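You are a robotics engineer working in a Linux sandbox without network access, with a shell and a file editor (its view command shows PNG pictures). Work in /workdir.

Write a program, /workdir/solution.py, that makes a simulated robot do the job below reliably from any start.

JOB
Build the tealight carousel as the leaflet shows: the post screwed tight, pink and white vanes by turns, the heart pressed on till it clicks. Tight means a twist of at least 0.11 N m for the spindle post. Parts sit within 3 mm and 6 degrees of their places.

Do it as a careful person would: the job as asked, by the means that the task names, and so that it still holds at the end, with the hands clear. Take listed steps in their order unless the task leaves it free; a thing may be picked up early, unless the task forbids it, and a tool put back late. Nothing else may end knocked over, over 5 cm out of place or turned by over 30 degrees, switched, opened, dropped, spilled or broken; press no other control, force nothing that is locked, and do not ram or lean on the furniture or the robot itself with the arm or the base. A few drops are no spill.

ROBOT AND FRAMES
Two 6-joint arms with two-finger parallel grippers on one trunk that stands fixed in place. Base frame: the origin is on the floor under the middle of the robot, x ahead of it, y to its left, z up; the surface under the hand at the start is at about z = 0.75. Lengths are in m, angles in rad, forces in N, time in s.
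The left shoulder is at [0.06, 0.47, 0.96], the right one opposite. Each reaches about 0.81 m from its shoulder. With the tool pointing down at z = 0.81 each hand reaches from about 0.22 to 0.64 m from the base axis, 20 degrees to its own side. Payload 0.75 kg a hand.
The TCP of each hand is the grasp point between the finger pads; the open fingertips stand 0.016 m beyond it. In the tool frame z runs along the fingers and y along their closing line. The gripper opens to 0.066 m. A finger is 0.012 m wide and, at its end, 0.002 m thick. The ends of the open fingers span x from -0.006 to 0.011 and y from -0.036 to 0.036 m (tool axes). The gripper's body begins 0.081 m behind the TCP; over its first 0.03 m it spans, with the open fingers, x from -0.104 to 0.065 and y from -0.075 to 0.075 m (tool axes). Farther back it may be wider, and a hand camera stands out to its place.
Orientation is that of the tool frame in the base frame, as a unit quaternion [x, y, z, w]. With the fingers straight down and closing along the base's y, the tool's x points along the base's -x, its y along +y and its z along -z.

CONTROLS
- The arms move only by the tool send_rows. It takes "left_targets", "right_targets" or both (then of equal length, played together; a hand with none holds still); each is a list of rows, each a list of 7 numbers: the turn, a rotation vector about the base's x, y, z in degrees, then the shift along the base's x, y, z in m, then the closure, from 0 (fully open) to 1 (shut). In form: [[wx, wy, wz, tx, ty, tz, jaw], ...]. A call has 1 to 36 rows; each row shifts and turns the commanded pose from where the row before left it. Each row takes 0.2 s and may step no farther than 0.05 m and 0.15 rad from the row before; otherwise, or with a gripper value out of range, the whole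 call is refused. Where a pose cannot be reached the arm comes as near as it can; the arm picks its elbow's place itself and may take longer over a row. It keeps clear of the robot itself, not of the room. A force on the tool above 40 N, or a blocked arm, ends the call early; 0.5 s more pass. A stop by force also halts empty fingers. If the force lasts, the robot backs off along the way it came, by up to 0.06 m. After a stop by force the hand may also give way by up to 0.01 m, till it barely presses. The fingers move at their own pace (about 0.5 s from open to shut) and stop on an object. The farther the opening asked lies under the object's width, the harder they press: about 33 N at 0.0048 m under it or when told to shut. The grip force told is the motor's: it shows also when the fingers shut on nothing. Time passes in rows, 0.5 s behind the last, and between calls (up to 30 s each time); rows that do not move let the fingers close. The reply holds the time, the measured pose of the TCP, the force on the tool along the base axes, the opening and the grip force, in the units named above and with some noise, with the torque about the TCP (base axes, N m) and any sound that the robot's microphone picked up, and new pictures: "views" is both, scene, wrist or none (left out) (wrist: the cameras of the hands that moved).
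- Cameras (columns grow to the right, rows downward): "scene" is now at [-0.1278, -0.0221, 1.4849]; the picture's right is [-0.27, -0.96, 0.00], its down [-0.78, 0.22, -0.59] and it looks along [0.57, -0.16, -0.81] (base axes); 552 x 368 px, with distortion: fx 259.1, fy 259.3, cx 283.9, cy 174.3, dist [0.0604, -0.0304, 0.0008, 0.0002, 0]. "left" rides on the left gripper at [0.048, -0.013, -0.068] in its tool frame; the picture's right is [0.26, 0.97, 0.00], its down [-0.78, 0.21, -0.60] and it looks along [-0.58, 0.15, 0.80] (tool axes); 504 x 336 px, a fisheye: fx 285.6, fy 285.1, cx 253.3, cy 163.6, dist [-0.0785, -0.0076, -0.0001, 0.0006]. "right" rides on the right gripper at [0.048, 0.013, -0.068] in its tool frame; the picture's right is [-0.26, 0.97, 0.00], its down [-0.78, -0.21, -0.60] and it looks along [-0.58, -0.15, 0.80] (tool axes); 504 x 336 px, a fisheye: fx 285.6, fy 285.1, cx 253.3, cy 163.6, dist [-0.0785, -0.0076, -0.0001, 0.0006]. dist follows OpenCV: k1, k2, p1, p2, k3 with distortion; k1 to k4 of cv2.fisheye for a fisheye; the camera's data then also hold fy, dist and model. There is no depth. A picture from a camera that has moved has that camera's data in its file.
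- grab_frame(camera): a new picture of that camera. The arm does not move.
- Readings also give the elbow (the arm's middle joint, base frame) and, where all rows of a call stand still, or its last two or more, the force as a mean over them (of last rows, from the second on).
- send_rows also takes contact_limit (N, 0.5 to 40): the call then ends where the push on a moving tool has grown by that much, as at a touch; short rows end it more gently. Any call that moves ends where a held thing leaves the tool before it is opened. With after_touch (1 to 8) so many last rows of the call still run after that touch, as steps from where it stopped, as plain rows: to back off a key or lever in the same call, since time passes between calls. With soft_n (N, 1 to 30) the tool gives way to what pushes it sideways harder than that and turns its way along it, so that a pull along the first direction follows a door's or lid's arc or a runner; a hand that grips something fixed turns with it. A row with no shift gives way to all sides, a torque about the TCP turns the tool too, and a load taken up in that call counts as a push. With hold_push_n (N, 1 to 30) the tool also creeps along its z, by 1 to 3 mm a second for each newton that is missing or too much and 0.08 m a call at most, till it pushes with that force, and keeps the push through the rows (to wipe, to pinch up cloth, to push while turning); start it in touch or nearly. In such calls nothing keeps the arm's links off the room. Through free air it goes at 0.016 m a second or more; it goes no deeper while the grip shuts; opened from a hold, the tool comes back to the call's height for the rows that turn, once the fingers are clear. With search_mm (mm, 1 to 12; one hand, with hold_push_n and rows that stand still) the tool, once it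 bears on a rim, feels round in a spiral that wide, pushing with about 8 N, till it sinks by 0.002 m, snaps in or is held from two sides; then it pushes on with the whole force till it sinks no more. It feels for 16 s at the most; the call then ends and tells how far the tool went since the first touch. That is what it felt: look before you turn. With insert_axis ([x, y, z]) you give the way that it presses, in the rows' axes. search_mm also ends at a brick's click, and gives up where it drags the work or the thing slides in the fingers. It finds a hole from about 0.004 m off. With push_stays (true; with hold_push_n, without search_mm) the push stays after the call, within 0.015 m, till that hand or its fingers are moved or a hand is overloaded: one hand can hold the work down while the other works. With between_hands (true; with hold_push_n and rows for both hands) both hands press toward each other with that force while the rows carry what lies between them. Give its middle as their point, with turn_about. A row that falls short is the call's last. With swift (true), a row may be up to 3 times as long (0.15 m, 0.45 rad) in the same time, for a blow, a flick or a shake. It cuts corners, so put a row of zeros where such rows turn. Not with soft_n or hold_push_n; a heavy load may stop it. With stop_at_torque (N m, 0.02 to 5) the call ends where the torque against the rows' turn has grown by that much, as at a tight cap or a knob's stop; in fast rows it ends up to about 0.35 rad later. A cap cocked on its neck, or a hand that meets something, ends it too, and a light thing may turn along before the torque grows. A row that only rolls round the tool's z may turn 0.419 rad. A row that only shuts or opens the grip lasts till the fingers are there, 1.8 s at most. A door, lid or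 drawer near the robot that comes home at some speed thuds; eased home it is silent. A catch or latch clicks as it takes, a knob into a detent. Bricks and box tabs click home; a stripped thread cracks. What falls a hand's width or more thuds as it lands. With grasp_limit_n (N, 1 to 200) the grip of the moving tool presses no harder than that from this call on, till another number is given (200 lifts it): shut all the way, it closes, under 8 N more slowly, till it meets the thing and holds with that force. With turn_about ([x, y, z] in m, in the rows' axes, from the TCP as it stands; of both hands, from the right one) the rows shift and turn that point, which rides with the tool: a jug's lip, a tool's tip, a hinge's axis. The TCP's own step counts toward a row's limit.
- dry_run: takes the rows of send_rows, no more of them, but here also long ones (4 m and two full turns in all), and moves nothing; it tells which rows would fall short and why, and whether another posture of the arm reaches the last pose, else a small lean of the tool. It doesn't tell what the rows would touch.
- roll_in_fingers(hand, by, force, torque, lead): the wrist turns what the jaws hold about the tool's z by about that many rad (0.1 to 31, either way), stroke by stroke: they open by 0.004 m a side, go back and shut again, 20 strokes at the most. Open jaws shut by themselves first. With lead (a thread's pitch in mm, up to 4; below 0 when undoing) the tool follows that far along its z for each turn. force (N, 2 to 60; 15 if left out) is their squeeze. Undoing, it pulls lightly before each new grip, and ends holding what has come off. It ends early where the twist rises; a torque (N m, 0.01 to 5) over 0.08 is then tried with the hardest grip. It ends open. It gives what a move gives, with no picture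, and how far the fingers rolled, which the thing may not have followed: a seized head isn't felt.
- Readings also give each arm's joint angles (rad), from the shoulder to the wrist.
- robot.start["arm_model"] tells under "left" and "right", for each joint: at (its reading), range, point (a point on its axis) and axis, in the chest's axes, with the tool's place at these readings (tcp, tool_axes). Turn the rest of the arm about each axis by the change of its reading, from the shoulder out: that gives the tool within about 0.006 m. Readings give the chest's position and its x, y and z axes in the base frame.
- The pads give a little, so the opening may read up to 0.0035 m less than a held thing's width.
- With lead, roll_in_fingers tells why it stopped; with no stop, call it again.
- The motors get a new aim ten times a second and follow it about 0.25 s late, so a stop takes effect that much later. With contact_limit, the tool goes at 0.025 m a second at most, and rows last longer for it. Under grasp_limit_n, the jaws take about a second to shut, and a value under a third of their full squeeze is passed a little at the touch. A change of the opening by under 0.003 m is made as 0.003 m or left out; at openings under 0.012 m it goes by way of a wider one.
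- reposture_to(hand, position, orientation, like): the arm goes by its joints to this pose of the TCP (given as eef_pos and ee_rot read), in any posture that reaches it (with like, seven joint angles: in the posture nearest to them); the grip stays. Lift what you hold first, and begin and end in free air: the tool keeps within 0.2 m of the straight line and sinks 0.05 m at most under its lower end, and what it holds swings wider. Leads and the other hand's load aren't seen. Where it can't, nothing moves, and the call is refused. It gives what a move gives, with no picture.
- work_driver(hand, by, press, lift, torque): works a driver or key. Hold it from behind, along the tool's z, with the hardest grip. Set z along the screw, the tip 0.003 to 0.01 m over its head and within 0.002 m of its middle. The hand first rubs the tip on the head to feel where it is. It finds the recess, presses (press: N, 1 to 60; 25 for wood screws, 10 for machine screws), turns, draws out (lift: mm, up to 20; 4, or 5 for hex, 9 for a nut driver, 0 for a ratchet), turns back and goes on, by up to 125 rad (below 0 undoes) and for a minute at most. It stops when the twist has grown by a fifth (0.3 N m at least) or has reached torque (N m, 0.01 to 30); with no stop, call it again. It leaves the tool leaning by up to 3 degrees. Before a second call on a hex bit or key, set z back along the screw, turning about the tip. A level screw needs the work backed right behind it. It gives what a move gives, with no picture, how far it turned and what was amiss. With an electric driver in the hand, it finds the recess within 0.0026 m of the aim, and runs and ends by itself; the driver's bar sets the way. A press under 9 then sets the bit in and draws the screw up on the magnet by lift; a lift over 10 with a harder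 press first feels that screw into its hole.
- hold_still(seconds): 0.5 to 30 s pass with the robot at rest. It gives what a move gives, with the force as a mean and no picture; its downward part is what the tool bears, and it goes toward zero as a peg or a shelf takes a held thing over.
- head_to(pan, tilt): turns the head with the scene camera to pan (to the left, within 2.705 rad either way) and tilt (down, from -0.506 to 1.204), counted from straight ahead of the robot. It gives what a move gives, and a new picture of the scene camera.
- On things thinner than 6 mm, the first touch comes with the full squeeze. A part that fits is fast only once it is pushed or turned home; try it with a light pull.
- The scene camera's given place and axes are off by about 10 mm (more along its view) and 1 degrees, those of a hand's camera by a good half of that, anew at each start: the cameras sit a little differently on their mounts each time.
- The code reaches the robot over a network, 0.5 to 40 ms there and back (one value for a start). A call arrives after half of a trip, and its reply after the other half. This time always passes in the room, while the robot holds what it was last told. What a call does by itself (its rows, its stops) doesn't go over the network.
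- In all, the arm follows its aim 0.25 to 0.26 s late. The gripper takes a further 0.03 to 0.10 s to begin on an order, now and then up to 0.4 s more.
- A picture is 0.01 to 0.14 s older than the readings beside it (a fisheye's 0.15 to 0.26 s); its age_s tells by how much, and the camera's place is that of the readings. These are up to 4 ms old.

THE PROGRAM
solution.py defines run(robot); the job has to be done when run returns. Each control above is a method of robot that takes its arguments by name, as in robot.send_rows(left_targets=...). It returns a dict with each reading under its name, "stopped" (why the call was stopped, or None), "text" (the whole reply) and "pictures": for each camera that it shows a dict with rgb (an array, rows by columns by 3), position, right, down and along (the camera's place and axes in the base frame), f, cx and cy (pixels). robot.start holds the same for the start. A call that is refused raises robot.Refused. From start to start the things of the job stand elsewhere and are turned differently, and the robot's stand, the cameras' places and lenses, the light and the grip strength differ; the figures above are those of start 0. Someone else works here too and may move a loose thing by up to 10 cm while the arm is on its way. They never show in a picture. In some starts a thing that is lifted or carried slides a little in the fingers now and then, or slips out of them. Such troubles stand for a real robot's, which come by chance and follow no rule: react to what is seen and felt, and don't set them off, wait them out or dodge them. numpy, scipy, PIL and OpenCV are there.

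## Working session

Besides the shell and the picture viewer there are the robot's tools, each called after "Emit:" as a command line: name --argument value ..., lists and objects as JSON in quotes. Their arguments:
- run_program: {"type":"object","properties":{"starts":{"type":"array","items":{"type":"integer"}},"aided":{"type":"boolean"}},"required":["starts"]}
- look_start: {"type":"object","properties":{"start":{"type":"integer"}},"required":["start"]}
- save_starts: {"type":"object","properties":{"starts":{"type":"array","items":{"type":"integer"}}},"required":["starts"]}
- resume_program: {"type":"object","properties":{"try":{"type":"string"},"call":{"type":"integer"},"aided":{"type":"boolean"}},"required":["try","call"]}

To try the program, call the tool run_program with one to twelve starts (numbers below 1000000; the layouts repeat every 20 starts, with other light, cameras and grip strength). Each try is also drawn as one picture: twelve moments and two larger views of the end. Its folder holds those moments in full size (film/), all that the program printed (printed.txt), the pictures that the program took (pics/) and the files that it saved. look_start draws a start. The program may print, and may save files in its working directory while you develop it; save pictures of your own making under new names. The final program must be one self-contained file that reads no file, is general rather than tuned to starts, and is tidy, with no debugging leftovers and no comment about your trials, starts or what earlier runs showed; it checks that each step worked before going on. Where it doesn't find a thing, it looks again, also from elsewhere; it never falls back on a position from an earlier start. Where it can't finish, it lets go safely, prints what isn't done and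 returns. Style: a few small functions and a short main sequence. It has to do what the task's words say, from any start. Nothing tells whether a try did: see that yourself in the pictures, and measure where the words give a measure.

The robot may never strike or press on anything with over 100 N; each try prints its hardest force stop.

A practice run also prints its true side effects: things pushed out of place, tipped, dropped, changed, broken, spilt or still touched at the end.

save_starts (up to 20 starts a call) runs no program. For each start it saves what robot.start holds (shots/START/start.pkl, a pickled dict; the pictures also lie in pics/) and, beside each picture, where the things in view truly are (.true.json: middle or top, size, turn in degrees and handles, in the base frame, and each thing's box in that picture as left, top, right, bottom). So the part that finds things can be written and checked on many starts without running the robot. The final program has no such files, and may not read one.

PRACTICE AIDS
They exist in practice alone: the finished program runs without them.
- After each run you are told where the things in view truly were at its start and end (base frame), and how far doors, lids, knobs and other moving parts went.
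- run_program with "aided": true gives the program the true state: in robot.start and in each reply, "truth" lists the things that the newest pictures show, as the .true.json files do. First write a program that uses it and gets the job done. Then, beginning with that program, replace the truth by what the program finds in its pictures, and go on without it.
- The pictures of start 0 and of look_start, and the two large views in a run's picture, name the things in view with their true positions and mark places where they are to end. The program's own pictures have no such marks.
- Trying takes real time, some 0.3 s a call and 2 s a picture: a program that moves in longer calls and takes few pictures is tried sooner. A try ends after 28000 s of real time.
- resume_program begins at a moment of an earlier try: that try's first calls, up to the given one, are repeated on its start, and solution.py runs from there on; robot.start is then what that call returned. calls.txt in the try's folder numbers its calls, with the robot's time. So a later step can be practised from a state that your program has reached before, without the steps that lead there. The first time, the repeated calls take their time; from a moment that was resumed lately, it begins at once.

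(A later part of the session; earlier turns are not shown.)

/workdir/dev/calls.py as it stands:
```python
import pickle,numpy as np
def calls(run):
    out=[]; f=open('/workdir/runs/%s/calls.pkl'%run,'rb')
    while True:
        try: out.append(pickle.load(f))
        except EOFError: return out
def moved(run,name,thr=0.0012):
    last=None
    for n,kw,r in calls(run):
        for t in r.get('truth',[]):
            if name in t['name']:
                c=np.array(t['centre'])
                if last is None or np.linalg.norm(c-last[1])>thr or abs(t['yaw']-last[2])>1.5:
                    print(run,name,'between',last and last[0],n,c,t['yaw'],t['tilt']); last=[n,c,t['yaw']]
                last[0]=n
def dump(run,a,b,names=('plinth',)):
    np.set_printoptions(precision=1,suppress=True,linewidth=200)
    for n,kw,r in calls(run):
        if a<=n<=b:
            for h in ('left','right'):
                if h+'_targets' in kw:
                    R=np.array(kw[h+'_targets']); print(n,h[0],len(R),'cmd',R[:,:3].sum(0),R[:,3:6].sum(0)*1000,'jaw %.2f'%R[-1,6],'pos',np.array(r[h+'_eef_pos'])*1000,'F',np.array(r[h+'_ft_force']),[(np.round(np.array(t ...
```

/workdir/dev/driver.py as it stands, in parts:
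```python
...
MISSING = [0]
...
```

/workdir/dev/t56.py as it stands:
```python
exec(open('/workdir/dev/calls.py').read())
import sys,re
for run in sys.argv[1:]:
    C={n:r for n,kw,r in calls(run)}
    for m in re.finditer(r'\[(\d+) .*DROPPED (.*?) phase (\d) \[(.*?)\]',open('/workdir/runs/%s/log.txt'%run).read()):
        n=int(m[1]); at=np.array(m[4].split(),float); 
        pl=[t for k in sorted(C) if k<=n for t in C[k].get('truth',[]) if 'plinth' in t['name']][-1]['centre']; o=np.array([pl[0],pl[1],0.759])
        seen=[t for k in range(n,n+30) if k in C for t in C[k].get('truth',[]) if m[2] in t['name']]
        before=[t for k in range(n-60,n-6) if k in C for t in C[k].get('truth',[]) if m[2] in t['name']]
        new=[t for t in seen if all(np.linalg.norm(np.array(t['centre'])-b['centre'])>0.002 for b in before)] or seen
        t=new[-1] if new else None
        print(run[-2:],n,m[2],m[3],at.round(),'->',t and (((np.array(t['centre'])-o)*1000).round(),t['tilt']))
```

Emit:
run_program --starts '[86,87,88,89,90,91,92,93,94,95,96,97]' --aided true

```text
start 86: the program crashed; ended at 1434 s after 648 calls; force stops 0; side effects: none; picture: runs/042_start86/film.png
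truly, at the start (base frame, m): pink tealight middle [0.36, 0.165, 0.77], turned -49.0 degrees; pink tealight middle [0.33, 0.075, 0.77], turned 123.0 degrees; pink tealight middle [0.329, 0.008, 0.77], turned 30.0 degrees; pink tealight middle [0.359, -0.069, 0.77], turned 23.0 degrees; rotor hub middle [0.58, -0.301, 0.768], turned -13.0 degrees; pink vane middle [0.47, -0.103, 0.77], turned -172.0 degrees; white vane middle [0.402, 0.234, 0.77], turned 8.0 degrees; pink vane middle [0.551, 0.31, 0.77], turned 85.0 degrees; white vane middle [0.456, -0.197, 0.78], turned 0.0 degrees; pink vane middle [0.481, -0.29, 0.77], turned 86.0 degrees; white vane middle [0.468, 0.36, 0.77], turned -48.0 degrees; spindle post middle [0.58, 0.185, 0.828], turned -90.0 degrees; heart finial middle [0.623, 0.11, 0.767], turned 38.0 degrees; carousel kit board middle [0.47, 0.035, 0.764], turned -90.0 degrees; carousel plinth middle [0.49, 0.035, 0.775], turned -90.0 degrees
truly, at the end (base frame, m): pink tealight middle [0.434, 0.172, 0.778], turned 112.0 degrees; pink tealight middle [0.452, 0.073, 0.786], turned 75.0 degrees; pink tealight middle [0.529, -0.003, 0.786], turned 24.0 degrees; pink tealight middle [0.36, 0.379, 0.77], turned 76.0 degrees; rotor hub middle [0.58, -0.301, 0.768], turned -13.0 degrees; pink vane middle [0.47, -0.103, 0.77], turned -172.0 degrees; white vane middle [0.402, 0.234, 0.77], turned 8.0 degrees; pink vane middle [0.551, 0.31, 0.77], turned 85.0 degrees; white vane middle [0.456, -0.197, 0.78], turned 0.0 degrees; pink vane middle [0.481, -0.29, 0.77], turned 86.0 degrees; white vane middle [0.468, 0.36, 0.77], turned -48.0 degrees; spindle post middle [0.58, 0.185, 0.828], turned -90.0 degrees; heart finial middle [0.623, 0.11, 0.767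], turned 38.0 degrees; carousel kit board middle [0.47, 0.035, 0.764], turned -90.0 degrees; carousel plinth middle [0.49, 0.035, 0.775], turned -90.0 degrees
Trouble with a tealight in its ring: it slipped out
Trouble with a tealight in its ring: the tealight is not where it should be
Trouble with a tealight in its ring: it slipped out
Trouble with a tealight in its ring: it slipped out
Trouble with a tealight in its ring: it slipped out
Traceback (most recent call last):
  File "solution.py", line 62, in run
    try: _run(Rec(robot))
         ~~~~^^^^^^^^^^^^
  File "/workdir/src/j_main.py", line 107, in run
    while steps and attempt(cell, *steps[0]):
                    ~~~~~~~^^^^^^^^^^^^^^^^^
  File "/workdir/src/j_main.py", line 84, in attempt
    step(cell)
    ~~~~^^^^^^
  File "/workdir/src/i_steps.py", line 29, in seat_tealight
    tealight, carry = prepare(cell, "tealight", [cell.plinth.pose @ ring @ yaw for ring in rings for yaw in about(0, 20)])
                      ~~~~~~~^^^^^^^^^^^^^^^^^^^^^^^^^^^^^^^^^^^^^^^^^^^^^^^^^^^^^^^^^^^^^^^^^^^^^^^^^^^^^^^^^^^^^^^^^^^^^
  File "/workdir/src/h_skills.py", line 211, in prepare
    lay_down(cell, part, carry.to)
    ~~~~~~~~^^^^^^^^^^^^^^^^^^^^^^
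  File "/workdir/src/h_skills.py", line 113, in lay_down
    find_again(cell, arm, part)
    ~~~~~~~~~~^^^^^^^^^^^^^^^^^
  File "/workdir/src/h_skills.py", line 124, in find_again
    show(cell, views, part, found, part.shape)  # dev
    ~~~~^^^^^^^^^^^^^^^^^^^^^^^^^^^^^^^^^^^^^^
  File "<string>", line 14, in show
  File "<string>", line 14, in draw
ValueError: zero-size array to reduction operation minimum which has no identity

start 87: the program ran to its end; ended at 2656 s after 1198 calls; force stops 0; side effects: none; picture: runs/042_start87/film.png
truly, at the start (base frame, m): pink tealight middle [0.418, 0.132, 0.77], turned -114.0 degrees; pink tealight middle [0.416, 0.004, 0.77], turned -76.0 degrees; pink tealight middle [0.394, -0.097, 0.77], turned 113.0 degrees; pink tealight middle [0.415, -0.176, 0.77], turned -60.0 degrees; rotor hub middle [0.64, -0.189, 0.768], turned -146.0 degrees; pink vane middle [0.506, -0.185, 0.78], turned 0.0 degrees; white vane middle [0.501, 0.108, 0.77], turned -173.0 degrees; pink vane middle [0.506, 0.217, 0.78], turned 0.0 degrees; white vane middle [0.506, -0.247, 0.78], turned 0.0 degrees; pink vane middle [0.546, -0.368, 0.764], turned -114.0 degrees; white vane middle [0.555, 0.342, 0.764], turned 117.0 degrees; spindle post middle [0.63, 0.135, 0.828], turned -90.0 degrees; heart finial middle [0.425, -0.264, 0.767], turned 114.0 degrees; carousel kit board middle [0.52, -0.015, 0.764], turned -90.0 degrees; carousel plinth middle [0.54, -0.015, 0.775], turned -90.0 degrees
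truly, at the end (base frame, m): pink tealight middle [0.505, 0.024, 0.786], turned 135.0 degrees; pink tealight middle [0.579, -0.052, 0.786], turned -135.0 degrees; pink tealight middle [0.581, 0.024, 0.786], turned 161.0 degrees; pink tealight middle [0.504, -0.051, 0.786], turned 3.0 degrees; rotor hub middle [0.64, -0.189, 0.768], turned -146.0 degrees; pink vane middle [0.506, -0.185, 0.78], turned 0.0 degrees; white vane middle [0.499, 0.12, 0.766], turned -173.0 degrees; pink vane middle [0.506, 0.217, 0.78], turned 0.0 degrees; white vane middle [0.506, -0.247, 0.78], turned 0.0 degrees; pink vane middle [0.546, -0.37, 0.763], turned -114.0 degrees; white vane middle [0.555, 0.344, 0.763], turned 116.0 degrees; spindle post middle [0.542, -0.014, 0.849], turned -173.0 degrees; heart finial middle [0.426, -0.264, 0.767], turned 114.0 degrees; carousel plinth middle [0.542, -0.014, 0.775], turned -90.0 degrees; carousel kit board middle [0.52, -0.015, 0.764], turned -90.0 degrees; carousel leaflet middle [0.818, -0.041, 0.883], turned -86.0 degrees
Trouble with a tealight in its ring: it slipped out
Trouble with a tealight in its ring: it slipped out
Trouble with a tealight in its ring: it slipped out
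Trouble with a tealight in its ring: no grasp takes a tealight to its place
Trouble with a tealight in its ring: the left arm was stopped in row 1 (left hand): the held thing left the tool; the commanded pose is now the measured one
Trouble with a tealight in its ring: it slipped out
Trouble with a tealight in its ring: the left arm finds no free way
Trouble with the post on its stud: it slipped out
Trouble with the post on its stud: a post is missing
gave up

start 88: the program ran to its end; ended at 2747 s after 1212 calls; force stops 0; side effects: none; picture: runs/042_start88/film.png
truly, at the start (base frame, m): pink tealight middle [0.411, 0.025, 0.77], turned -55.0 degrees; pink tealight middle [0.337, 0.002, 0.767], turned 177.0 degrees; pink tealight middle [0.334, -0.085, 0.766], turned -61.0 degrees; pink tealight middle [0.377, -0.198, 0.77], turned -168.0 degrees; rotor hub middle [0.695, -0.372, 0.767], turned -113.0 degrees; pink vane middle [0.506, -0.235, 0.78], turned 0.0 degrees; white vane middle [0.55, 0.126, 0.77], turned -35.0 degrees; pink vane middle [0.567, 0.192, 0.77], turned -172.0 degrees; white vane middle [0.581, -0.306, 0.766], turned -95.0 degrees; pink vane middle [0.458, -0.389, 0.766], turned -161.0 degrees; white vane middle [0.565, 0.299, 0.763], turned 32.0 degrees; spindle post middle [0.63, 0.085, 0.828], turned -90.0 degrees; heart finial middle [0.563, -0.187, 0.767], turned 84.0 degrees; carousel kit board middle [0.52, -0.065, 0.764], turned -90.0 degrees; carousel plinth middle [0.54, -0.065, 0.775], turned -90.0 degrees
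truly, at the end (base frame, m): pink tealight middle [0.502, -0.103, 0.786], turned 76.0 degrees; pink tealight middle [0.503, -0.027, 0.786], turned 121.0 degrees; pink tealight middle [0.578, -0.104, 0.786], turned -138.0 degrees; pink tealight middle [0.579, -0.029, 0.786], turned 104.0 degrees; rotor hub middle [0.541, -0.066, 0.887], turned -94.0 degrees; pink vane middle [0.411, -0.266, 0.766], turned -42.0 degrees; white vane middle [0.55, 0.126, 0.77], turned -35.0 degrees; pink vane middle [0.568, 0.192, 0.77], turned -171.0 degrees; white vane middle [0.41, 0.133, 0.77], turned 16.0 degrees; pink vane middle [0.458, -0.389, 0.766], turned -161.0 degrees; white vane middle [0.566, 0.299, 0.763], turned 33.0 degrees; spindle post middle [0.541, -0.066, 0.849], turned 55.0 degrees; heart finial middle [0.572, -0.385, 0.767], turned 100.0 degrees
Trouble with a tealight in its ring: the tealight is not where it should be
Trouble with a tealight in its ring: it slipped out
Trouble with a tealight in its ring: it slipped out
Trouble with a tealight in its ring: the tealight is not where it should be
Trouble with a tealight in its ring: the right arm was stopped in row 1 (right hand): the held thing left the tool; the commanded pose is now the measured one
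Trouble with a tealight in its ring: it slipped out
Trouble with a tealight in its ring: the fingers missed the tealight
Trouble with the post on its stud: it slipped out
Trouble with the post on its stud: it slipped out
Trouble with the hub on the spindle: it slipped out
Trouble with the hub on the spindle: it slipped out
Trouble with the hub on the spindle: the hub is not where it should be
The carousel is built.

start 89: the program crashed; ended at 824 s after 379 calls; force stops 0; side effects: none; picture: runs/042_start89/film.png
truly, at the start (base frame, m): pink tealight middle [0.368, 0.193, 0.77], turned -169.0 degrees; pink tealight middle [0.35, 0.13, 0.77], turned -90.0 degrees; pink tealight middle [0.338, 0.013, 0.77], turned 79.0 degrees; pink tealight middle [0.317, -0.067, 0.77], turned -89.0 degrees; rotor hub middle [0.544, -0.065, 0.768], turned -9.0 degrees; pink vane middle [0.456, -0.085, 0.78], turned 0.0 degrees; white vane middle [0.456, 0.255, 0.78], turned 0.0 degrees; pink vane middle [0.454, 0.333, 0.766], turned -43.0 degrees; white vane middle [0.456, -0.147, 0.78], turned 0.0 degrees; pink vane middle [0.404, -0.219, 0.775], turned -34.0 degrees; white vane middle [0.482, 0.48, 0.761], turned -32.0 degrees; spindle post middle [0.58, 0.235, 0.828], turned -90.0 degrees; heart finial middle [0.599, -0.249, 0.767], turned 25.0 degrees; carousel plinth middle [0.49, 0.085, 0.775], turned -90.0 degrees; carousel kit board middle [0.47, 0.085, 0.764], turned -90.0 degrees
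truly, at the end (base frame, m): pink tealight middle [0.452, 0.124, 0.786], turned 170.0 degrees; pink tealight middle [0.452, 0.048, 0.786], turned -103.0 degrees; pink tealight middle [0.528, 0.123, 0.786], turned 114.0 degrees; pink tealight middle [0.36, -0.151, 0.77], turned -86.0 degrees; rotor hub middle [0.544, -0.065, 0.768], turned -9.0 degrees; pink vane middle [0.456, -0.085, 0.78], turned 0.0 degrees; white vane middle [0.456, 0.255, 0.78], turned 0.0 degrees; pink vane middle [0.454, 0.333, 0.766], turned -43.0 degrees; white vane middle [0.456, -0.147, 0.78], turned 0.0 degrees; pink vane middle [0.404, -0.219, 0.775], turned -34.0 degrees; white vane middle [0.482, 0.48, 0.761], turned -32.0 degrees; spindle post middle [0.58, 0.235, 0.828], turned -90.0 degrees; heart finial middle [0.599, -0.249, 0.767], turned 25.0 degrees; carousel kit board middle [0.47, 0.085, 0.764], turned -90.0 degrees; carousel plinth middle [0.49, 0.085, 0.775], turned -90.0 degrees; carousel leaflet middle [0.78, 0.019, 0.883], turned -86.0 degrees
Trouble with a tealight in its ring: it slipped out
Trouble with a tealight in its ring: the tealight has not stayed where it was put
Trouble with a tealight in its ring: it slipped out
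Traceback (most recent call last):
  File "solution.py", line 62, in run
    try: _run(Rec(robot))
         ~~~~^^^^^^^^^^^^
  File "/workdir/src/j_main.py", line 107, in run
    while steps and attempt(cell, *steps[0]):
                    ~~~~~~~^^^^^^^^^^^^^^^^^
  File "/workdir/src/j_main.py", line 84, in attempt
    step(cell)
    ~~~~^^^^^^
  File "/workdir/src/i_steps.py", line 29, in seat_tealight
    tealight, carry = prepare(cell, "tealight", [cell.plinth.pose @ ring @ yaw for ring in rings for yaw in about(0, 20)])
                      ~~~~~~~^^^^^^^^^^^^^^^^^^^^^^^^^^^^^^^^^^^^^^^^^^^^^^^^^^^^^^^^^^^^^^^^^^^^^^^^^^^^^^^^^^^^^^^^^^^^^
  File "/workdir/src/h_skills.py", line 211, in prepare
    lay_down(cell, part, carry.to)
    ~~~~~~~~^^^^^^^^^^^^^^^^^^^^^^
  File "/workdir/src/h_skills.py", line 113, in lay_down
    find_again(cell, arm, part)
    ~~~~~~~~~~^^^^^^^^^^^^^^^^^
  File "/workdir/src/h_skills.py", line 124, in find_again
    show(cell, views, part, found, part.shape)  # dev
    ~~~~^^^^^^^^^^^^^^^^^^^^^^^^^^^^^^^^^^^^^^
  File "<string>", line 14, in show
  File "<string>", line 14, in draw
ValueError: zero-size array to reduction operation minimum which has no identity

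start 90: the program ran to its end; ended at 2316 s after 1082 calls; force stops 0; side effects: none; picture: runs/042_start90/film.png
truly, at the start (base frame, m): pink tealight middle [0.349, 0.154, 0.77], turned -52.0 degrees; pink tealight middle [0.35, 0.08, 0.77], turned -90.0 degrees; pink tealight middle [0.356, -0.038, 0.77], turned -54.0 degrees; pink tealight middle [0.321, -0.147, 0.77], turned 171.0 degrees; rotor hub middle [0.576, -0.125, 0.768], turned -57.0 degrees; pink vane middle [0.456, -0.135, 0.78], turned 0.0 degrees; white vane middle [0.456, 0.205, 0.78], turned 0.0 degrees; pink vane middle [0.456, 0.267, 0.78], turned 0.0 degrees; white vane middle [0.446, -0.287, 0.77], turned -114.0 degrees; pink vane middle [0.549, -0.321, 0.77], turned 162.0 degrees; white vane middle [0.508, 0.35, 0.77], turned 74.0 degrees; spindle post middle [0.58, 0.185, 0.828], turned -90.0 degrees; heart finial middle [0.622, -0.197, 0.767], turned -69.0 degrees; carousel kit board middle [0.47, 0.035, 0.764], turned -90.0 degrees; carousel plinth middle [0.49, 0.035, 0.775], turned -90.0 degrees
truly, at the end (base frame, m): pink tealight middle [0.306, 0.125, 0.786], turned -26.0 degrees; pink tealight middle [0.365, 0.172, 0.786], turned 83.0 degrees; pink tealight middle [0.353, 0.066, 0.786], turned -56.0 degrees; pink tealight middle [0.413, 0.113, 0.786], turned 111.0 degrees; rotor hub middle [0.576, -0.124, 0.768], turned -57.0 degrees; pink vane middle [0.456, -0.134, 0.78], turned 0.0 degrees; white vane middle [0.455, 0.206, 0.78], turned 0.0 degrees; pink vane middle [0.455, 0.268, 0.78], turned 0.0 degrees; white vane middle [0.446, -0.286, 0.77], turned -114.0 degrees; pink vane middle [0.549, -0.321, 0.77], turned 163.0 degrees; white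 vane middle [0.508, 0.351, 0.77], turned 74.0 degrees; spindle post middle [0.359, 0.119, 0.857], turned -99.0 degrees; heart finial middle [0.621, -0.197, 0.767], turned -69.0 degrees; carousel plinth middle [0.359, 0.119, 0.775], turned -52.0 degrees
Trouble with a tealight in its ring: it slipped out
Trouble with a tealight in its ring: the tealight is not where it should be
Trouble with a tealight in its ring: it slipped out
Trouble with a tealight in its ring: it slipped out
Trouble with a tealight in its ring: no grasp takes a tealight to its place
Trouble with a tealight in its ring: no grasp takes a tealight to its place
Trouble with a tealight in its ring: the tealight is not where it should be
Trouble with the post on its stud: it slipped out
Trouble with the post on its stud: it slipped out
Trouble with the post on its stud: the post has not stayed where it was put
Trouble with the post on its stud: the plinth is not where it should be
Trouble with the post on its stud: the plinth is not where it should be
Trouble with the post on its stud: the plinth is not where it should be
Trouble with the post on its stud: the plinth is not where it should be
Trouble with the post on its stud: the plinth is not where it should be
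Not done: the post on its stud; the post screwed tight; the hub on the spindle

start 91: the program ran to its end; ended at 2393 s after 1031 calls; force stops 0; side effects: none; picture: runs/042_start91/film.png
truly, at the start (base frame, m): pink tealight middle [0.287, 0.051, 0.767], turned 155.0 degrees; pink tealight middle [0.35, 0.03, 0.77], turned -90.0 degrees; pink tealight middle [0.313, -0.038, 0.77], turned 101.0 degrees; pink tealight middle [0.334, -0.222, 0.77], turned 84.0 degrees; rotor hub middle [0.552, -0.179, 0.768], turned -40.0 degrees; pink vane middle [0.427, -0.131, 0.77], turned 19.0 degrees; white vane middle [0.465, 0.125, 0.77], turned -149.0 degrees; pink vane middle [0.456, 0.217, 0.78], turned 0.0 degrees; white vane middle [0.421, -0.266, 0.778], turned -26.0 degrees; pink vane middle [0.395, -0.359, 0.77], turned 42.0 degrees; white vane middle [0.4, 0.306, 0.77], turned 179.0 degrees; spindle post middle [0.58, 0.135, 0.828], turned -90.0 degrees; heart finial middle [0.528, -0.287, 0.767], turned 28.0 degrees; carousel kit board middle [0.47, -0.015, 0.764], turned -90.0 degrees; carousel plinth middle [0.49, -0.015, 0.775], turned -90.0 degrees
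truly, at the end (base frame, m): pink tealight middle [0.527, -0.052, 0.786], turned 57.0 degrees; pink tealight middle [0.451, 0.025, 0.786], turned -94.0 degrees; pink tealight middle [0.527, 0.024, 0.786], turned 47.0 degrees; pink tealight middle [0.451, -0.051, 0.786], turned -167.0 degrees; rotor hub middle [0.593, -0.134, 0.768], turned 134.0 degrees; pink vane middle [0.427, -0.131, 0.77], turned 19.0 degrees; white vane middle [0.465, 0.125, 0.77], turned -149.0 degrees; pink vane middle [0.456, 0.217, 0.78], turned 0.0 degrees; white vane middle [0.409, -0.279, 0.772], turned -7.0 degrees; pink vane middle [0.396, -0.359, 0.77], turned 42.0 degrees; white vane middle [0.4, 0.306, 0.77], turned 179.0 degrees; spindle post middle [0.489, -0.014, 0.849], turned 71.0 degrees; heart finial middle [0.528, -0.288, 0.767], turned 28.0 degrees; carousel plinth middle [0.489, -0.014, 0.775], turned -90.0 degrees; carousel kit board middle [0.47, -0.015, 0.764], turned -90.0 degrees; carousel leaflet middle [0.781, -0.06, 0.883], turned -90.0 degrees
Trouble with a tealight in its ring: it slipped out
Trouble with a tealight in its ring: it slipped out
Trouble with a tealight in its ring: the left arm was stopped in row 3 (left hand): the held thing left the tool; the commanded pose is now the measured one
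Trouble with the post on its stud: it slipped out
Trouble with the post on its stud: the left arm was stopped in row 7 (left hand): the held thing left the tool; the commanded pose is now the measured one
Trouble with the hub on the spindle: it slipped out
Trouble with the hub on the spindle: a hub is missing
Trouble with the hub on the spindle: a hub is missing
gave up

start 92: the program ran to its end; ended at 2445 s after 1158 calls; force stops 0; side effects: none; picture: runs/042_start92/film.png
truly, at the start (base frame, m): pink tealight middle [0.336, 0.075, 0.77], turned 42.0 degrees; pink tealight middle [0.319, -0.02, 0.77], turned 57.0 degrees; pink tealight middle [0.294, -0.163, 0.769], turned 141.0 degrees; pink tealight middle [0.361, -0.254, 0.77], turned -69.0 degrees; rotor hub middle [0.552, -0.22, 0.768], turned 172.0 degrees; pink vane middle [0.456, -0.235, 0.78], turned 0.0 degrees; white vane middle [0.479, 0.078, 0.77], turned -81.0 degrees; pink vane middle [0.456, 0.167, 0.78], turned 0.0 degrees; white vane middle [0.502, -0.298, 0.77], turned -4.0 degrees; pink vane middle [0.444, -0.438, 0.764], turned -17.0 degrees; white vane middle [0.467, 0.257, 0.77], turned 66.0 degrees; spindle post middle [0.58, 0.085, 0.828], turned -90.0 degrees; heart finial middle [0.349, -0.35, 0.767], turned 167.0 degrees; carousel kit board middle [0.47, -0.065, 0.764], turned -90.0 degrees; carousel plinth middle [0.49, -0.065, 0.775], turned -90.0 degrees; carousel leaflet middle [0.761, -0.062, 0.883], turned -92.0 degrees
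truly, at the end (base frame, m): pink tealight middle [0.454, -0.025, 0.786], turned 38.0 degrees; pink tealight middle [0.455, -0.101, 0.786], turned 50.0 degrees; pink tealight middle [0.531, -0.099, 0.786], turned 11.0 degrees; pink tealight middle [0.53, -0.024, 0.786], turned -134.0 degrees; rotor hub middle [0.492, -0.063, 0.887], turned 123.0 degrees; pink vane middle [0.435, -0.066, 0.897], turned -177.0 degrees; white vane middle [0.466, -0.113, 0.896], turned -117.0 degrees; pink vane middle [0.518, -0.012, 0.896], turned 63.0 degrees; white vane middle [0.549, -0.06, 0.895], turned 3.0 degrees; pink vane middle [0.524, -0.11, 0.895], turned -57.0 degrees; white vane middle [0.461, -0.015, 0.897], turned 123.0 degrees; spindle post middle [0.492, -0.062, 0.849], turned -123.0 degrees; heart finial middle [0.619, -0.124, 0.767], turned -146.0 degrees; carousel plinth middle [0.492, -0.062, 0.775], turned -89.0 degrees; carousel kit board middle [0.47, -0.065, 0.764], turned -90.0 degrees; carousel leaflet middle [0.761, -0.062, 0.883], turned -92.0 degrees
Trouble with a pink vane in the hub: it slipped out
Trouble with a white vane in the hub: it slipped out
Trouble with the heart pressed on: it slipped out
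gave up

start 93: the program ran to its end; ended at 2549 s after 1206 calls; force stops 0; side effects: carousel vane is still touched; picture: runs/042_start93/film.png
truly, at the start (base frame, m): pink tealight middle [0.34, 0.119, 0.767], turned -4.0 degrees; pink tealight middle [0.376, 0.036, 0.77], turned -68.0 degrees; pink tealight middle [0.334, -0.059, 0.766], turned -124.0 degrees; pink tealight middle [0.337, -0.198, 0.767], turned 155.0 degrees; rotor hub middle [0.598, -0.374, 0.768], turned -53.0 degrees; pink vane middle [0.506, -0.185, 0.78], turned 0.0 degrees; white vane middle [0.493, 0.129, 0.766], turned 4.0 degrees; pink vane middle [0.409, 0.197, 0.77], turned -164.0 degrees; white vane middle [0.409, -0.225, 0.77], turned 105.0 degrees; pink vane middle [0.417, -0.332, 0.77], turned 115.0 degrees; white vane middle [0.561, 0.259, 0.77], turned -91.0 degrees; spindle post middle [0.63, 0.135, 0.828], turned -90.0 degrees; heart finial middle [0.577, -0.28, 0.767], turned -13.0 degrees; carousel kit board middle [0.52, -0.015, 0.764], turned -90.0 degrees; carousel plinth middle [0.54, -0.015, 0.775], turned -90.0 degrees
truly, at the end (base frame, m): pink tealight middle [0.579, -0.053, 0.786], turned -81.0 degrees; pink tealight middle [0.503, -0.051, 0.786], turned -81.0 degrees; pink tealight middle [0.503, 0.025, 0.786], turned -65.0 degrees; pink tealight middle [0.579, 0.024, 0.786], turned 157.0 degrees; rotor hub middle [0.541, -0.014, 0.887], turned 38.0 degrees; pink vane middle [0.586, 0.021, 0.897], turned 38.0 degrees; white vane middle [0.533, 0.043, 0.896], turned 98.0 degrees; pink vane middle [0.488, 0.008, 0.895], turned 158.0 degrees; white vane middle [0.409, -0.226, 0.77], turned 104.0 degrees; pink vane middle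 [0.548, -0.07, 0.896], turned -82.0 degrees; white vane middle [0.495, -0.049, 0.895], turned -142.0 degrees; spindle post middle [0.541, -0.014, 0.849], turned -99.0 degrees; heart finial middle [0.578, -0.28, 0.767], turned -13.0 degrees; carousel kit board middle [0.52, -0.015, 0.764], turned -90.0 degrees; carousel plinth middle [0.541, -0.014, 0.775], turned -91.0 degrees; carousel leaflet middle [0.823, -0.071, 0.883], turned -91.0 degrees
Trouble with a tealight in its ring: the tealight is not where it should be
Trouble with a white vane in the hub: it slipped out
Trouble with a white vane in the hub: it slipped out
gave up

start 94: the program ran to its end; ended at 2408 s after 1103 calls; force stops 0; side effects: none; picture: runs/042_start94/film.png
truly, at the start (base frame, m): pink tealight middle [0.35, 0.12, 0.77], turned -90.0 degrees; pink tealight middle [0.29, 0.08, 0.767], turned -172.0 degrees; pink tealight middle [0.292, -0.074, 0.768], turned 50.0 degrees; pink tealight middle [0.381, -0.145, 0.77], turned 83.0 degrees; rotor hub middle [0.636, -0.33, 0.768], turned -70.0 degrees; pink vane middle [0.479, -0.131, 0.77], turned 1.0 degrees; white vane middle [0.515, 0.137, 0.77], turned 73.0 degrees; pink vane middle [0.456, 0.217, 0.78], turned 0.0 degrees; white vane middle [0.507, -0.249, 0.766], turned -24.0 degrees; pink vane middle [0.477, -0.337, 0.766], turned 93.0 degrees; white vane middle [0.554, 0.295, 0.77], turned -23.0 degrees; spindle post middle [0.58, 0.135, 0.828], turned -90.0 degrees; heart finial middle [0.624, -0.156, 0.767], turned -35.0 degrees; carousel kit board middle [0.47, -0.015, 0.764], turned -90.0 degrees; carousel plinth middle [0.49, -0.015, 0.775], turned -90.0 degrees
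truly, at the end (base frame, m): pink tealight middle [0.529, 0.024, 0.786], turned -123.0 degrees; pink tealight middle [0.529, -0.052, 0.786], turned 109.0 degrees; pink tealight middle [0.453, 0.024, 0.786], turned 112.0 degrees; pink tealight middle [0.454, -0.052, 0.786], turned 70.0 degrees; rotor hub middle [0.491, -0.014, 0.887], turned -168.0 degrees; pink vane middle [0.509, 0.041, 0.895], turned 72.0 degrees; white vane middle [0.547, -0.002, 0.896], turned 12.0 degrees; pink vane middle [0.529, -0.056, 0.897], turned -48.0 degrees; white vane middle [0.453, 0.029, 0.895], turned 132.0 degrees; pink vane middle [0.435, -0.026, 0.896], turned -168.0 degrees; white vane middle [0.473, -0.068, 0.897], turned -108.0 degrees; spindle post middle [0.491, -0.014, 0.849], turned -99.0 degrees; heart finial middle [0.48, -0.168, 0.767], turned 70.0 degrees; carousel kit board middle [0.47, -0.015, 0.764], turned -90.0 degrees; carousel plinth middle [0.491, -0.014, 0.775], turned -90.0 degrees; carousel leaflet middle [0.777, 0.018, 0.883], turned -94.0 degrees
Trouble with a white vane in the hub: it slipped out
Trouble with a white vane in the hub: it slipped out
Trouble with the heart pressed on: it slipped out
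gave up

start 95: the program ran to its end; ended at 2505 s after 1095 calls; force stops 0; side effects: none; picture: runs/042_start95/film.png
truly, at the start (base frame, m): pink tealight middle [0.4, 0.17, 0.77], turned -90.0 degrees; pink tealight middle [0.381, 0.068, 0.77], turned 126.0 degrees; pink tealight middle [0.398, -0.04, 0.77], turned 174.0 degrees; pink tealight middle [0.336, -0.086, 0.766], turned -18.0 degrees; rotor hub middle [0.63, -0.115, 0.768], turned -90.0 degrees; pink vane middle [0.506, -0.135, 0.78], turned 0.0 degrees; white vane middle [0.506, 0.205, 0.78], turned 0.0 degrees; pink vane middle [0.506, 0.267, 0.78], turned 0.0 degrees; white vane middle [0.506, -0.197, 0.78], turned 0.0 degrees; pink vane middle [0.551, -0.272, 0.77], turned 55.0 degrees; white vane middle [0.591, 0.346, 0.77], turned -119.0 degrees; spindle post middle [0.63, 0.185, 0.828], turned -90.0 degrees; heart finial middle [0.396, -0.148, 0.767], turned -60.0 degrees; carousel kit board middle [0.52, 0.035, 0.764], turned -90.0 degrees; carousel plinth middle [0.54, 0.035, 0.775], turned -90.0 degrees
truly, at the end (base frame, m): pink tealight middle [0.4, 0.17, 0.77], turned -90.0 degrees; pink tealight middle [0.381, 0.068, 0.77], turned 126.0 degrees; pink tealight middle [0.398, -0.04, 0.77], turned 174.0 degrees; pink tealight middle [0.334, -0.086, 0.766], turned -17.0 degrees; rotor hub middle [0.536, 0.038, 0.887], turned 19.0 degrees; pink vane middle [0.459, -0.167, 0.769], turned -151.0 degrees; white vane middle [0.506, 0.205, 0.78], turned 0.0 degrees; pink vane middle [0.492, 0.075, 0.895], turned 139.0 degrees; white vane middle [0.506, -0.197, 0.78], turned 0.0 degrees; pink vane middle [0.526, -0.018, 0.896], turned -100.0 degrees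; white vane middle [0.591, 0.346, 0.77], turned -118.0 degrees; spindle post middle [0.536, 0.038, 0.849], turned -103.0 degrees; heart finial middle [0.396, -0.149, 0.767], turned -60.0 degrees
Trouble with the post on its stud: it slipped out
Trouble with the post on its stud: a post is missing
Trouble with a pink vane in the hub: it slipped out
Trouble with a pink vane in the hub: it slipped out
Trouble with a pink vane in the hub: it slipped out
Trouble with a pink vane in the hub: the pink vane has not stayed where it was put
Trouble with a pink vane in the hub: the pink vane has not stayed where it was put
gave up

start 96: the program ran to its end; ended at 1128 s after 507 calls; force stops 0; side effects: carousel post on the floor; picture: runs/042_start96/film.png
truly, at the start (base frame, m): pink tealight middle [0.323, 0.235, 0.77], turned -117.0 degrees; pink tealight middle [0.32, 0.162, 0.77], turned -49.0 degrees; pink tealight middle [0.324, 0.012, 0.77], turned 56.0 degrees; pink tealight middle [0.291, -0.066, 0.768], turned -62.0 degrees; rotor hub middle [0.62, -0.245, 0.768], turned -134.0 degrees; pink vane middle [0.456, -0.085, 0.78], turned 0.0 degrees; white vane middle [0.456, 0.255, 0.78], turned 0.0 degrees; pink vane middle [0.456, 0.317, 0.78], turned 0.0 degrees; white vane middle [0.456, -0.147, 0.78], turned 0.0 degrees; pink vane middle [0.363, -0.18, 0.77], turned 87.0 degrees; white vane middle [0.54, 0.391, 0.77], turned 108.0 degrees; spindle post middle [0.58, 0.235, 0.828], turned -90.0 degrees; heart finial middle [0.603, 0.121, 0.767], turned 30.0 degrees; carousel plinth middle [0.49, 0.085, 0.775], turned -90.0 degrees; carousel kit board middle [0.47, 0.085, 0.764], turned -90.0 degrees; carousel leaflet middle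 [0.792, 0.134, 0.883], turned -91.0 degrees
truly, at the end (base frame, m): pink tealight middle [0.323, 0.235, 0.77], turned -117.0 degrees; pink tealight middle [0.32, 0.162, 0.77], turned -49.0 degrees; pink tealight middle [0.324, 0.012, 0.77], turned 56.0 degrees; pink tealight middle [0.291, -0.066, 0.768], turned -62.0 degrees; rotor hub middle [0.62, -0.245, 0.768], turned -134.0 degrees; pink vane middle [0.456, -0.085, 0.78], turned 0.0 degrees; white vane middle [0.456, 0.255, 0.78], turned 0.0 degrees; pink vane middle [0.456, 0.317, 0.78], turned 0.0 degrees; white vane middle [0.456, -0.147, 0.78], turned 0.0 degrees; pink vane middle [0.363, -0.18, 0.77], turned 87.0 degrees; white vane middle [0.54, 0.391, 0.77], turned 108.0 degrees; heart finial middle [0.602, 0.286, 0.767], turned -1.0 degrees; carousel plinth middle [0.49, 0.085, 0.775], turned -90.0 degrees; carousel kit board middle [0.47, 0.085, 0.764], turned -90.0 degrees; carousel leaflet middle [0.792, 0.134, 0.883], turned -91.0 degrees
Trouble with room round the plinth: it slipped out
Trouble with the post on its stud: it slipped out
Trouble with the post on its stud: a post is missing
Trouble with the post on its stud: a post is missing
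gave up

start 97: the program ran to its end; ended at 2646 s after 1155 calls; force stops 0; side effects: none; picture: runs/042_start97/film.png
truly, at the start (base frame, m): pink tealight middle [0.359, 0.185, 0.77], turned 73.0 degrees; pink tealight middle [0.35, 0.13, 0.77], turned -90.0 degrees; pink tealight middle [0.302, 0.029, 0.77], turned 5.0 degrees; pink tealight middle [0.293, -0.032, 0.768], turned 71.0 degrees; rotor hub middle [0.572, -0.094, 0.768], turned -87.0 degrees; pink vane middle [0.456, -0.085, 0.78], turned 0.0 degrees; white vane middle [0.456, 0.242, 0.775], turned 142.0 degrees; pink vane middle [0.5, 0.317, 0.77], turned 175.0 degrees; white vane middle [0.427, -0.141, 0.776], turned 175.0 degrees; pink vane middle [0.456, -0.209, 0.78], turned 0.0 degrees; white vane middle [0.437, 0.456, 0.761], turned 98.0 degrees; spindle post middle [0.58, 0.235, 0.828], turned -90.0 degrees; heart finial middle [0.613, 0.113, 0.767], turned 114.0 degrees; carousel kit board middle [0.47, 0.085, 0.764], turned -90.0 degrees; carousel plinth middle [0.49, 0.085, 0.775], turned -90.0 degrees
truly, at the end (base frame, m): pink tealight middle [0.359, 0.185, 0.77], turned 73.0 degrees; pink tealight middle [0.35, 0.13, 0.77], turned -90.0 degrees; pink tealight middle [0.302, 0.029, 0.77], turned 4.0 degrees; pink tealight middle [0.289, -0.033, 0.767], turned 71.0 degrees; rotor hub middle [0.491, 0.085, 0.887], turned -30.0 degrees; pink vane middle [0.491, 0.028, 0.896], turned -90.0 degrees; white vane middle [0.447, 0.228, 0.771], turned 158.0 degrees; pink vane middle [0.442, 0.114, 0.896], turned 150.0 degrees; white vane middle [0.428, -0.141, 0.776], turned 175.0 degrees; pink vane middle [0.541, 0.113, 0.895], turned 30.0 degrees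; white vane middle [0.437, 0.456, 0.761], turned 98.0 degrees; spindle post middle [0.491, 0.085, 0.849], turned -79.0 degrees; heart finial middle [0.361, -0.076, 0.767], turned -119.0 degrees
Trouble with room round the plinth: it slipped out
Trouble with a pink vane in the hub: it slipped out
Trouble with a pink vane in the hub: it slipped out
Trouble with a pink vane in the hub: it slipped out
Trouble with the heart pressed on: the heart is not where it should be
Trouble with the heart pressed on: it slipped out
Trouble with the heart pressed on: it slipped out
gave up
```

```bash
cd /workdir; cat > dev/ev.sh <<'E'
#!/bin/bash
for r in "$@"; do echo "== $r"; grep -E "DROPPED|TROUBLE|ODD \[\(|MISSING|\] plan |drag|clear away|DONE|NOT SEATED|SCREWED|STOPPED" runs/$r/log.txt | sed -E 's/ [0-9]+s [0-9]+r\]/]/; s/(TROUBLE [^|]{0,60}).*/\1/; s/(DONE [a-z ]+|NOT SEATED [a-z ]+|SCREWED).*/\1/; s/gap [0-9.]+ roll//; s/ +/ /g' | grep -v "it slipped" | cut -c1-130; done
E
chmod +x dev/ev.sh; dev/ev.sh 042_start86 042_start87 042_start88 042_start89; python dev/t56.py 042_start8{6,7,8,9} | cut -c1-120
```

```text
== 042_start86
[41] plan tealight left True 61 0 [-161.42 -26.73 0.31] 3 [-38.15 38.22 16.02] 0
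[63] DROPPED tealight phase 2 [-36.44 42.64 63.19] gap 0.0
[105] ODD [('tealight', [-38.0, 39.0, 29.0], 3)]
[105] plan tealight left False 75 0 [-37.2 39.04 17.62] 0 [-130. 80. 0.] 0
[109] TROUBLE the tealight is not where it should be "tealight", [cell.pli
[146] ODD [('tealight', [-38.0, 39.0, 28.0], 5)]
[146] plan tealight left False 75 0 [-37. 39.86 16.9 ] 4 [-130. 80. 0.] 0
[172] plan tealight right True 11 0 [-129.95 79.14 0.19] 0 [ 38.2 -38.03 16.44] 0
[215] DONE tealight 
[215] plan tealight left True 5 0 [-129.68 130.42 -0.38] 0 [-38.81 37.59 16.85] 0
[235] DROPPED tealight phase 2 [-44.59 65.79 123.77] gap 0.0
[355] MISSING ['tealight']
[355] plan tealight right True 2 0 [-131.42 -103.22 0.7 ] 4 [-38.06 -38.43 16.63] 0
[375] DROPPED tealight phase 2 [-67.48 -58.32 62.35] gap 0.0
[496] ODD [('tealight', [-72.0, -61.0, 22.0], 41), ('tealight', [37.0, 34.0, 16.0], 17)]
[496] plan tealight right True 22 0 [-160.02 39.51 0.85] 0 [-38.38 -38.28 16.73] 0
[517] DROPPED tealight phase 3 [-36.56 -30.64 100.06] gap 0.0
[600] ODD [('tealight', [-67.0, -58.0, 17.0], 132), ('tealight', [-35.0, -11.0, 35.0], 19), ('tealight', [16.0, 64.0, 8.0], 27)]
[600] plan tealight left True 49 0 [-35.76 -14.47 23.89] 19 [-38.32 37.82 16.69] 0
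[623] DONE tealight 
[623] plan tealight left False 103 0 [-74.22 -62.56 24.78] 132 [-130. 329.53 15.67] 56
== 042_start87
[41] plan tealight left True 66 0 [-124.33 19.76 0.47] 3 [-38.17 38.25 16.03] 0
[58] DROPPED tealight phase 2 [-64.22 32.26 65.01] gap 0.0
[100] ODD [('tealight', [-93.0, 38.0, 19.0], 29)]
[100] plan tealight left True 11 0 [-121.93 146.97 0.32] 1 [-38.32 37.99 16.36] 0
[121] DROPPED tealight phase 2 [-35.92 37.8 164.1 ] gap 0.0
[161] ODD [('tealight', [-93.0, 38.0, 20.0], 28), ('tealight', [-41.0, -39.0, 15.0], 14)]
[161] plan tealight right True 70 0 [-126.06 -159.72 -0.35] 2 [-38.42 -38. 16.54] 0
[196] NOT SEATED tealight 
[218] DONE tealight 
[218] plan tealight right True 63 0 [-146.34 -81.28 0.64] -1 [ 37.91 -37.81 16.79] 0
[237] DROPPED tealight phase 3 [ 37.85 -38.33 57.5 ] gap 0.0
[353] ODD [('tealight', [-93.0, 38.0, 19.0], 29), ('tealight', [39.0, -39.0, 28.0], 3)]
[353] MISSING ['tealight']
[353] TROUBLE no grasp takes a tealight to its place Traceback (most recen
[433] ODD [('tealight', [38.0, -38.0, 28.0], 0), ('tealight', [-93.0, 38.0, 19.0], 30), ('tealight', [-33.0, 37.0, 31.0], 60)]
[433] plan tealight right False 77 0 [ 38.52 -37.96 16.31] 0 [-130. -80. 0.] 0
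[460] plan tealight left True 3 0 [-128.13 -79.74 -0.05] 2 [-38.31 38.36 16.44] 0
[503] NOT SEATED tealight 
[510] STOPPED stopped in row 1 (left hand): the held thing left the tool; the commanded pose is now the measured one
[511] STOPPED stopped (left hand): the held thing left the tool; the commanded pose is now the measured one
[511] TROUBLE the left arm was stopped in row 1 (left hand): the held thin
[553] ODD [('tealight', [-37.0, 39.0, 28.0], 1), ('tealight', [-29.0, 37.0, 21.0], 46), ('tealight', [-93.0, 39.0, 19.0], 28)]
[553] plan tealight left False 74 0 [-36.94 39.6 17. ] 1 [110. 320. 0.] 0
[581] plan tealight left True 63 0 [111.59 318.11 0.85] -1 [-35.99 39.31 16.63] 0
[599] DROPPED tealight phase 2 [ 71.78 191.4 179.87] gap 0.0
[641] ODD [('tealight', [-93.0, 39.0, 18.0], 27), ('tealight', [76.0, 179.0, 20.0], 27), ('tealight', [12.0, 68.0, 28.0], 3)]
[641] plan tealight left True 66 0 [12.97 67.43 16.19] -2 [-35.91 39.06 16.38] 0
[677] DONE tealight 
[677] plan tealight right True 47 0 [-87.79 37.78 8.21] 27 [ 39.72 -37.89 16.33] 0
[703] NOT SEATED tealight 
[720] DONE tealight 
[720] plan tealight left True 11 0 [ 78.59 174.24 9.48] 27 [40.47 38.13 16.24] 0
[737] TROUBLE the left arm finds no free way Traceback (most recent call l
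[789] plan tealight left True 59 0 [-128.53 77.3 -0.21] 0 [40.64 37.86 16.41] 0
[820] DONE tealight 
[820] plan post left True 65 0 [ 90.34 150.22 0.63] 0 [ 1.59 0.28 29.23] 0
[840] DROPPED post phase 2 [ -0.73 0.12 130.27] gap 0.0048
[958] MISSING ['post']
[958] TROUBLE a post is missing Traceback (most recent call last): 
[998] ODD [('post', [-24.0, 96.0, 22.0], 97)]
[998] plan post left False 89 0 [ 7.37 35.44 30.14] 97 [110. 211.5 12.1] 90
[1026] plan post left True 53 0 [109.53 210.84 13. ] 89 [ 1.97 1.39 29.34] 0
[1068] DONE post 
== 042_start88
[41] ODD [('hub', [156.0, -308.0, 9.0], 16), ('tealight', [-206.0, -20.0, 8.0], 16), ('tealight', [-203.0, 67.0, 8.0], 18)]
[41] plan tealight right True 14 0 [-129.31 90.56 0.04] 0 [-38.14 -38.15 16.02] 0
[44] TROUBLE the tealight is not where it should be Traceback (most recen
[82] ODD [('hub', [155.0, -307.0, 9.0], 16), ('tealight', [-206.0, -19.0, 6.0], 15), ('tealight', [-204.0, 68.0, 7.0], 17)]
[82] plan tealight left True 63 0 [-43.25 129.04 -0.11] 1 [-38.28 37.66 16.35] 0
[101] DROPPED tealight phase 2 [-38.27 34.34 63.75] gap 0.0
[141] ODD [('hub', [156.0, -307.0, 8.0], 16), ('tealight', [-203.0, 67.0, 8.0], 17), ('tealight', [-206.0, -19.0, 9.0], 17)]
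[141] plan tealight right True 17 0 [-162.62 -132.35 0.08] 1 [-38.19 -37.98 16.43] 0
[160] DROPPED tealight phase 2 [-94.69 -83.9 67.82] gap 0.0004
[203] ODD [('hub', [156.0, -307.0, 9.0], 16), ('tealight', [-206.0, -20.0, 8.0], 16), ('tealight', [-203.0, 67.0, 8.0], 19), ('tea
[203] plan tealight left False 80 0 [-36.51 33.66 22.47] 15 [-90. 120. 0.] 0
[210] TROUBLE the tealight is not where it should be t", [cell.plinth.pose
[247] ODD [('tealight', [-38.0, 36.0, 33.0], 14), ('hub', [156.0, -307.0, 8.0], 16), ('tealight', [-207.0, -20.0, 7.0], 15), ('tea
[247] plan tealight right False 92 0 [-36.61 33.33 21.7 ] 14 [ 70. -320. 0.] 0
[258] STOPPED stopped in row 1 (right hand): the held thing left the tool; the commanded pose is now the measured one
[259] TROUBLE the right arm was stopped in row 1 (right hand): the held th
[301] ODD [('tealight', [-38.0, 38.0, 28.0], 4), ('hub', [156.0, -307.0, 8.0], 16), ('tealight', [-206.0, -20.0, 7.0], 16), ('teal
[301] plan tealight left False 80 0 [-37.29 37.25 17.01] 3 [-90. 120. 0.] 0
[333] plan tealight right True 11 0 [-88.07 120.69 -0.09] 0 [ 37.78 -38.63 16.8 ] 0
[354] DROPPED tealight phase 3 [ 38.9 -39.14 51.47] gap 0.0
[393] ODD [('hub', [156.0, -307.0, 9.0], 16), ('tealight', [-206.0, -20.0, 8.0], 15), ('tealight', [-203.0, 67.0, 7.0], 17), ('tea
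[393] plan tealight right False 77 0 [ 37.93 -39.01 17.14] 0 [ 70. -320. 0.] 0
[408] TROUBLE the fingers missed the tealight , [cell.plinth.pose @ ring @
[448] ODD [('tealight', [37.0, -38.0, 28.0], 1), ('hub', [156.0, -307.0, 8.0], 16), ('tealight', [-203.0, 67.0, 7.0], 18), ('teali
[448] plan tealight right False 80 0 [ 37.11 -37.44 16.99] 1 [ 70. -320. 0.] 0
[476] plan tealight right True 19 0 [ 71.75 -318.34 0.35] 1 [-38.23 -38.37 16.47] 0
[523] DONE tealight 
[523] plan tealight right True 51 0 [-199.32 66.7 -3.75] 18 [-38.31 38.03 16.56] 0
[564] DONE tealight 
[564] plan tealight right True 51 0 [-202.74 -19.71 -3.52] 16 [ 38.39 -38.33 16.78] 0
[594] DONE tealight 
[594] plan tealight right True 35 0 [-91.45 -82.34 0.33] 2 [37.79 38.34 16.87] 0
[620] DONE tealight 
[620] clear away heart right [ 1.37 -119.91 10.38] [ 9.17 -323.67 9.14]
[646] clear away pink vane right [ -70.16 -169.92 21.65] [-158.01 -178.09 12.84]
[670] clear away white vane right [ 43.26 -206.24 13.98] [-162.85 186.02 7.28]
[694] plan post left True 2 0 [ 90.56 150.6 0.29] 0 [ 0.09 -0.04 29.36] 0
[709] DROPPED post phase 1 [ 90.25 151.9 115.92] gap 0.0048
[749] ODD [('hub', [155.0, -308.0, 8.0], 16)]
[749] plan post left True 65 0 [ 90.08 150.22 0.51] 0 [ 0.12 -0.01 29.19] 0
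[768] DROPPED post phase 2 [ -4.86 -1.33 130.17] gap 0.0
[806] ODD [('hub', [157.0, -307.0, 8.0], 15), ('post', [20.0, -86.0, 23.0], 95)]
[806] plan post right False 107 0 [ -0.29 -20.88 29.47] 95 [ 30. -131.5 12.1] 90
[834] plan post right True 56 0 [ 30.71 -130.19 12.31] 89 [ 0.19 -0. 29.25] 0
[864] DONE post 
[1011] SCREWED
[1011] plan hub right True 4 0 [ 154.25 -306.94 -0.75] 1 [ 1.26 0.55 119.14] 0
[1032] DROPPED hub phase 2 [ 109.72 -148.87 116.6 ] gap 0.0
[1073] plan hub right True 29 0 [ 107.94 -149.87 0.73] 0 [ 1.26 0.4 119.32] 0
[1091] DROPPED hub phase 2 [ 1.15 0.07 221.17] gap 0.0
[1132] ODD [('hub', [3.0, -2.0, 164.0], 26)]
[1132] plan hub right True 4 0 [ -0.3 -0.08 155.71] 24 [ 1.03 0.33 119.46] 0
[1135] TROUBLE the hub is not where it should be ose(post.pose[:3, 3]) @ HU
[1175] ODD [('hub', [1.0, 1.0, 129.0], 1)]
[1175] plan hub right True 9 0 [ 0.92 1.25 119.71] 0 [ 0.89 0.72 119.51] 0
[1208] DONE hub 
== 042_start89
[41] plan tealight left True 65 0 [-139.97 45.72 -0.13] 1 [38.2 38.18 16.11] 0
[61] DROPPED tealight phase 2 [40.31 41.05 64.29] gap 0.0006
[103] ODD [('tealight', [38.0, 38.0, 33.0], 15)]
[103] plan tealight left False 79 0 [41.27 39.91 21.53] 15 [-130. 160. 0.] 0
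[134] TROUBLE the tealight has not stayed where it was put eback (most rec
[174] plan tealight left True 52 0 [-122.1 108.3 -0.14] 1 [-38.13 37.95 16.5 ] 0
[199] DONE tealight 
[199] plan tealight left True 57 0 [-126.5 159.58 0.52] 1 [-38.46 -38.28 16.73] 0
[242] DONE tealight 
[242] plan tealight left True 70 0 [-173.47 -151.19 -0.07] 1 [38.16 38.46 16.65] 0
[262] DROPPED tealight phase 2 [-38.59 -41.49 69.92] gap 0.0
[304] ODD [('tealight', [-61.0, -64.0, 16.0], 134)]
[304] plan tealight left True 70 0 [-152.31 -71.61 0.37] 0 [38.13 38.16 16.75] 0
[350] DONE tealight 
[350] plan tealight right False 155 0 [-66.79 -70.53 24.13] 134 [-128.53 -244.05 21.84] 158
86 63 tealight 2 [-36.  43.  63.] -> (array([-38.,  38.,  27.]), 0)
86 235 tealight 2 [-45.  66. 124.] -> (array([-56., 137.,  19.]), 90)
86 375 tealight 2 [-67. -58.  62.] -> (array([-71., -60.,  21.]), 48)
86 517 tealight 3 [-37. -31. 100.] -> (array([-34., -10.,  33.]), 20)
87 58 tealight 2 [-64.  32.  65.] -> (array([-93.,  38.,  19.]), 31)
87 121 tealight 2 [-36.  38. 164.] -> (array([-39.,  38.,  35.]), 90)
87 237 tealight 3 [ 38. -38.  58.] -> (array([ 38., -38.,  27.]), 0)
87 599 tealight 2 [ 72. 191. 180.] -> (array([ 74., 178.,  18.]), 27)
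87 840 post 2 [ -1.   0. 130.] -> (array([ 0.,  0., 98.]), 0)
88 101 tealight 2 [-38.  34.  64.] -> (array([-37.,  36.,  32.]), 16)
88 160 tealight 2 [-95. -84.  68.] -> (array([-93., -82.,  11.]), 0)
88 354 tealight 3 [ 39. -39.  51.] -> (array([ 38., -38.,  27.]), 0)
88 709 post 1 [ 90. 152. 116.] -> (array([ 90., 150.,  69.]), 0)
88 768 post 2 [ -5.  -1. 130.] -> (array([ 20., -86.,  22.]), 96)
88 1032 hub 2 [ 110. -149.  117.] -> (array([ 107., -151.,    9.]), 0)
88 1091 hub 2 [  1.   0. 221.] -> (array([  0.,   0., 128.]), 1)
89 61 tealight 2 [40. 41. 64.] -> (array([39., 39., 31.]), 14)
89 262 tealight 2 [-39. -41.  70.] -> (array([-64., -68.,  21.]), 46)
```

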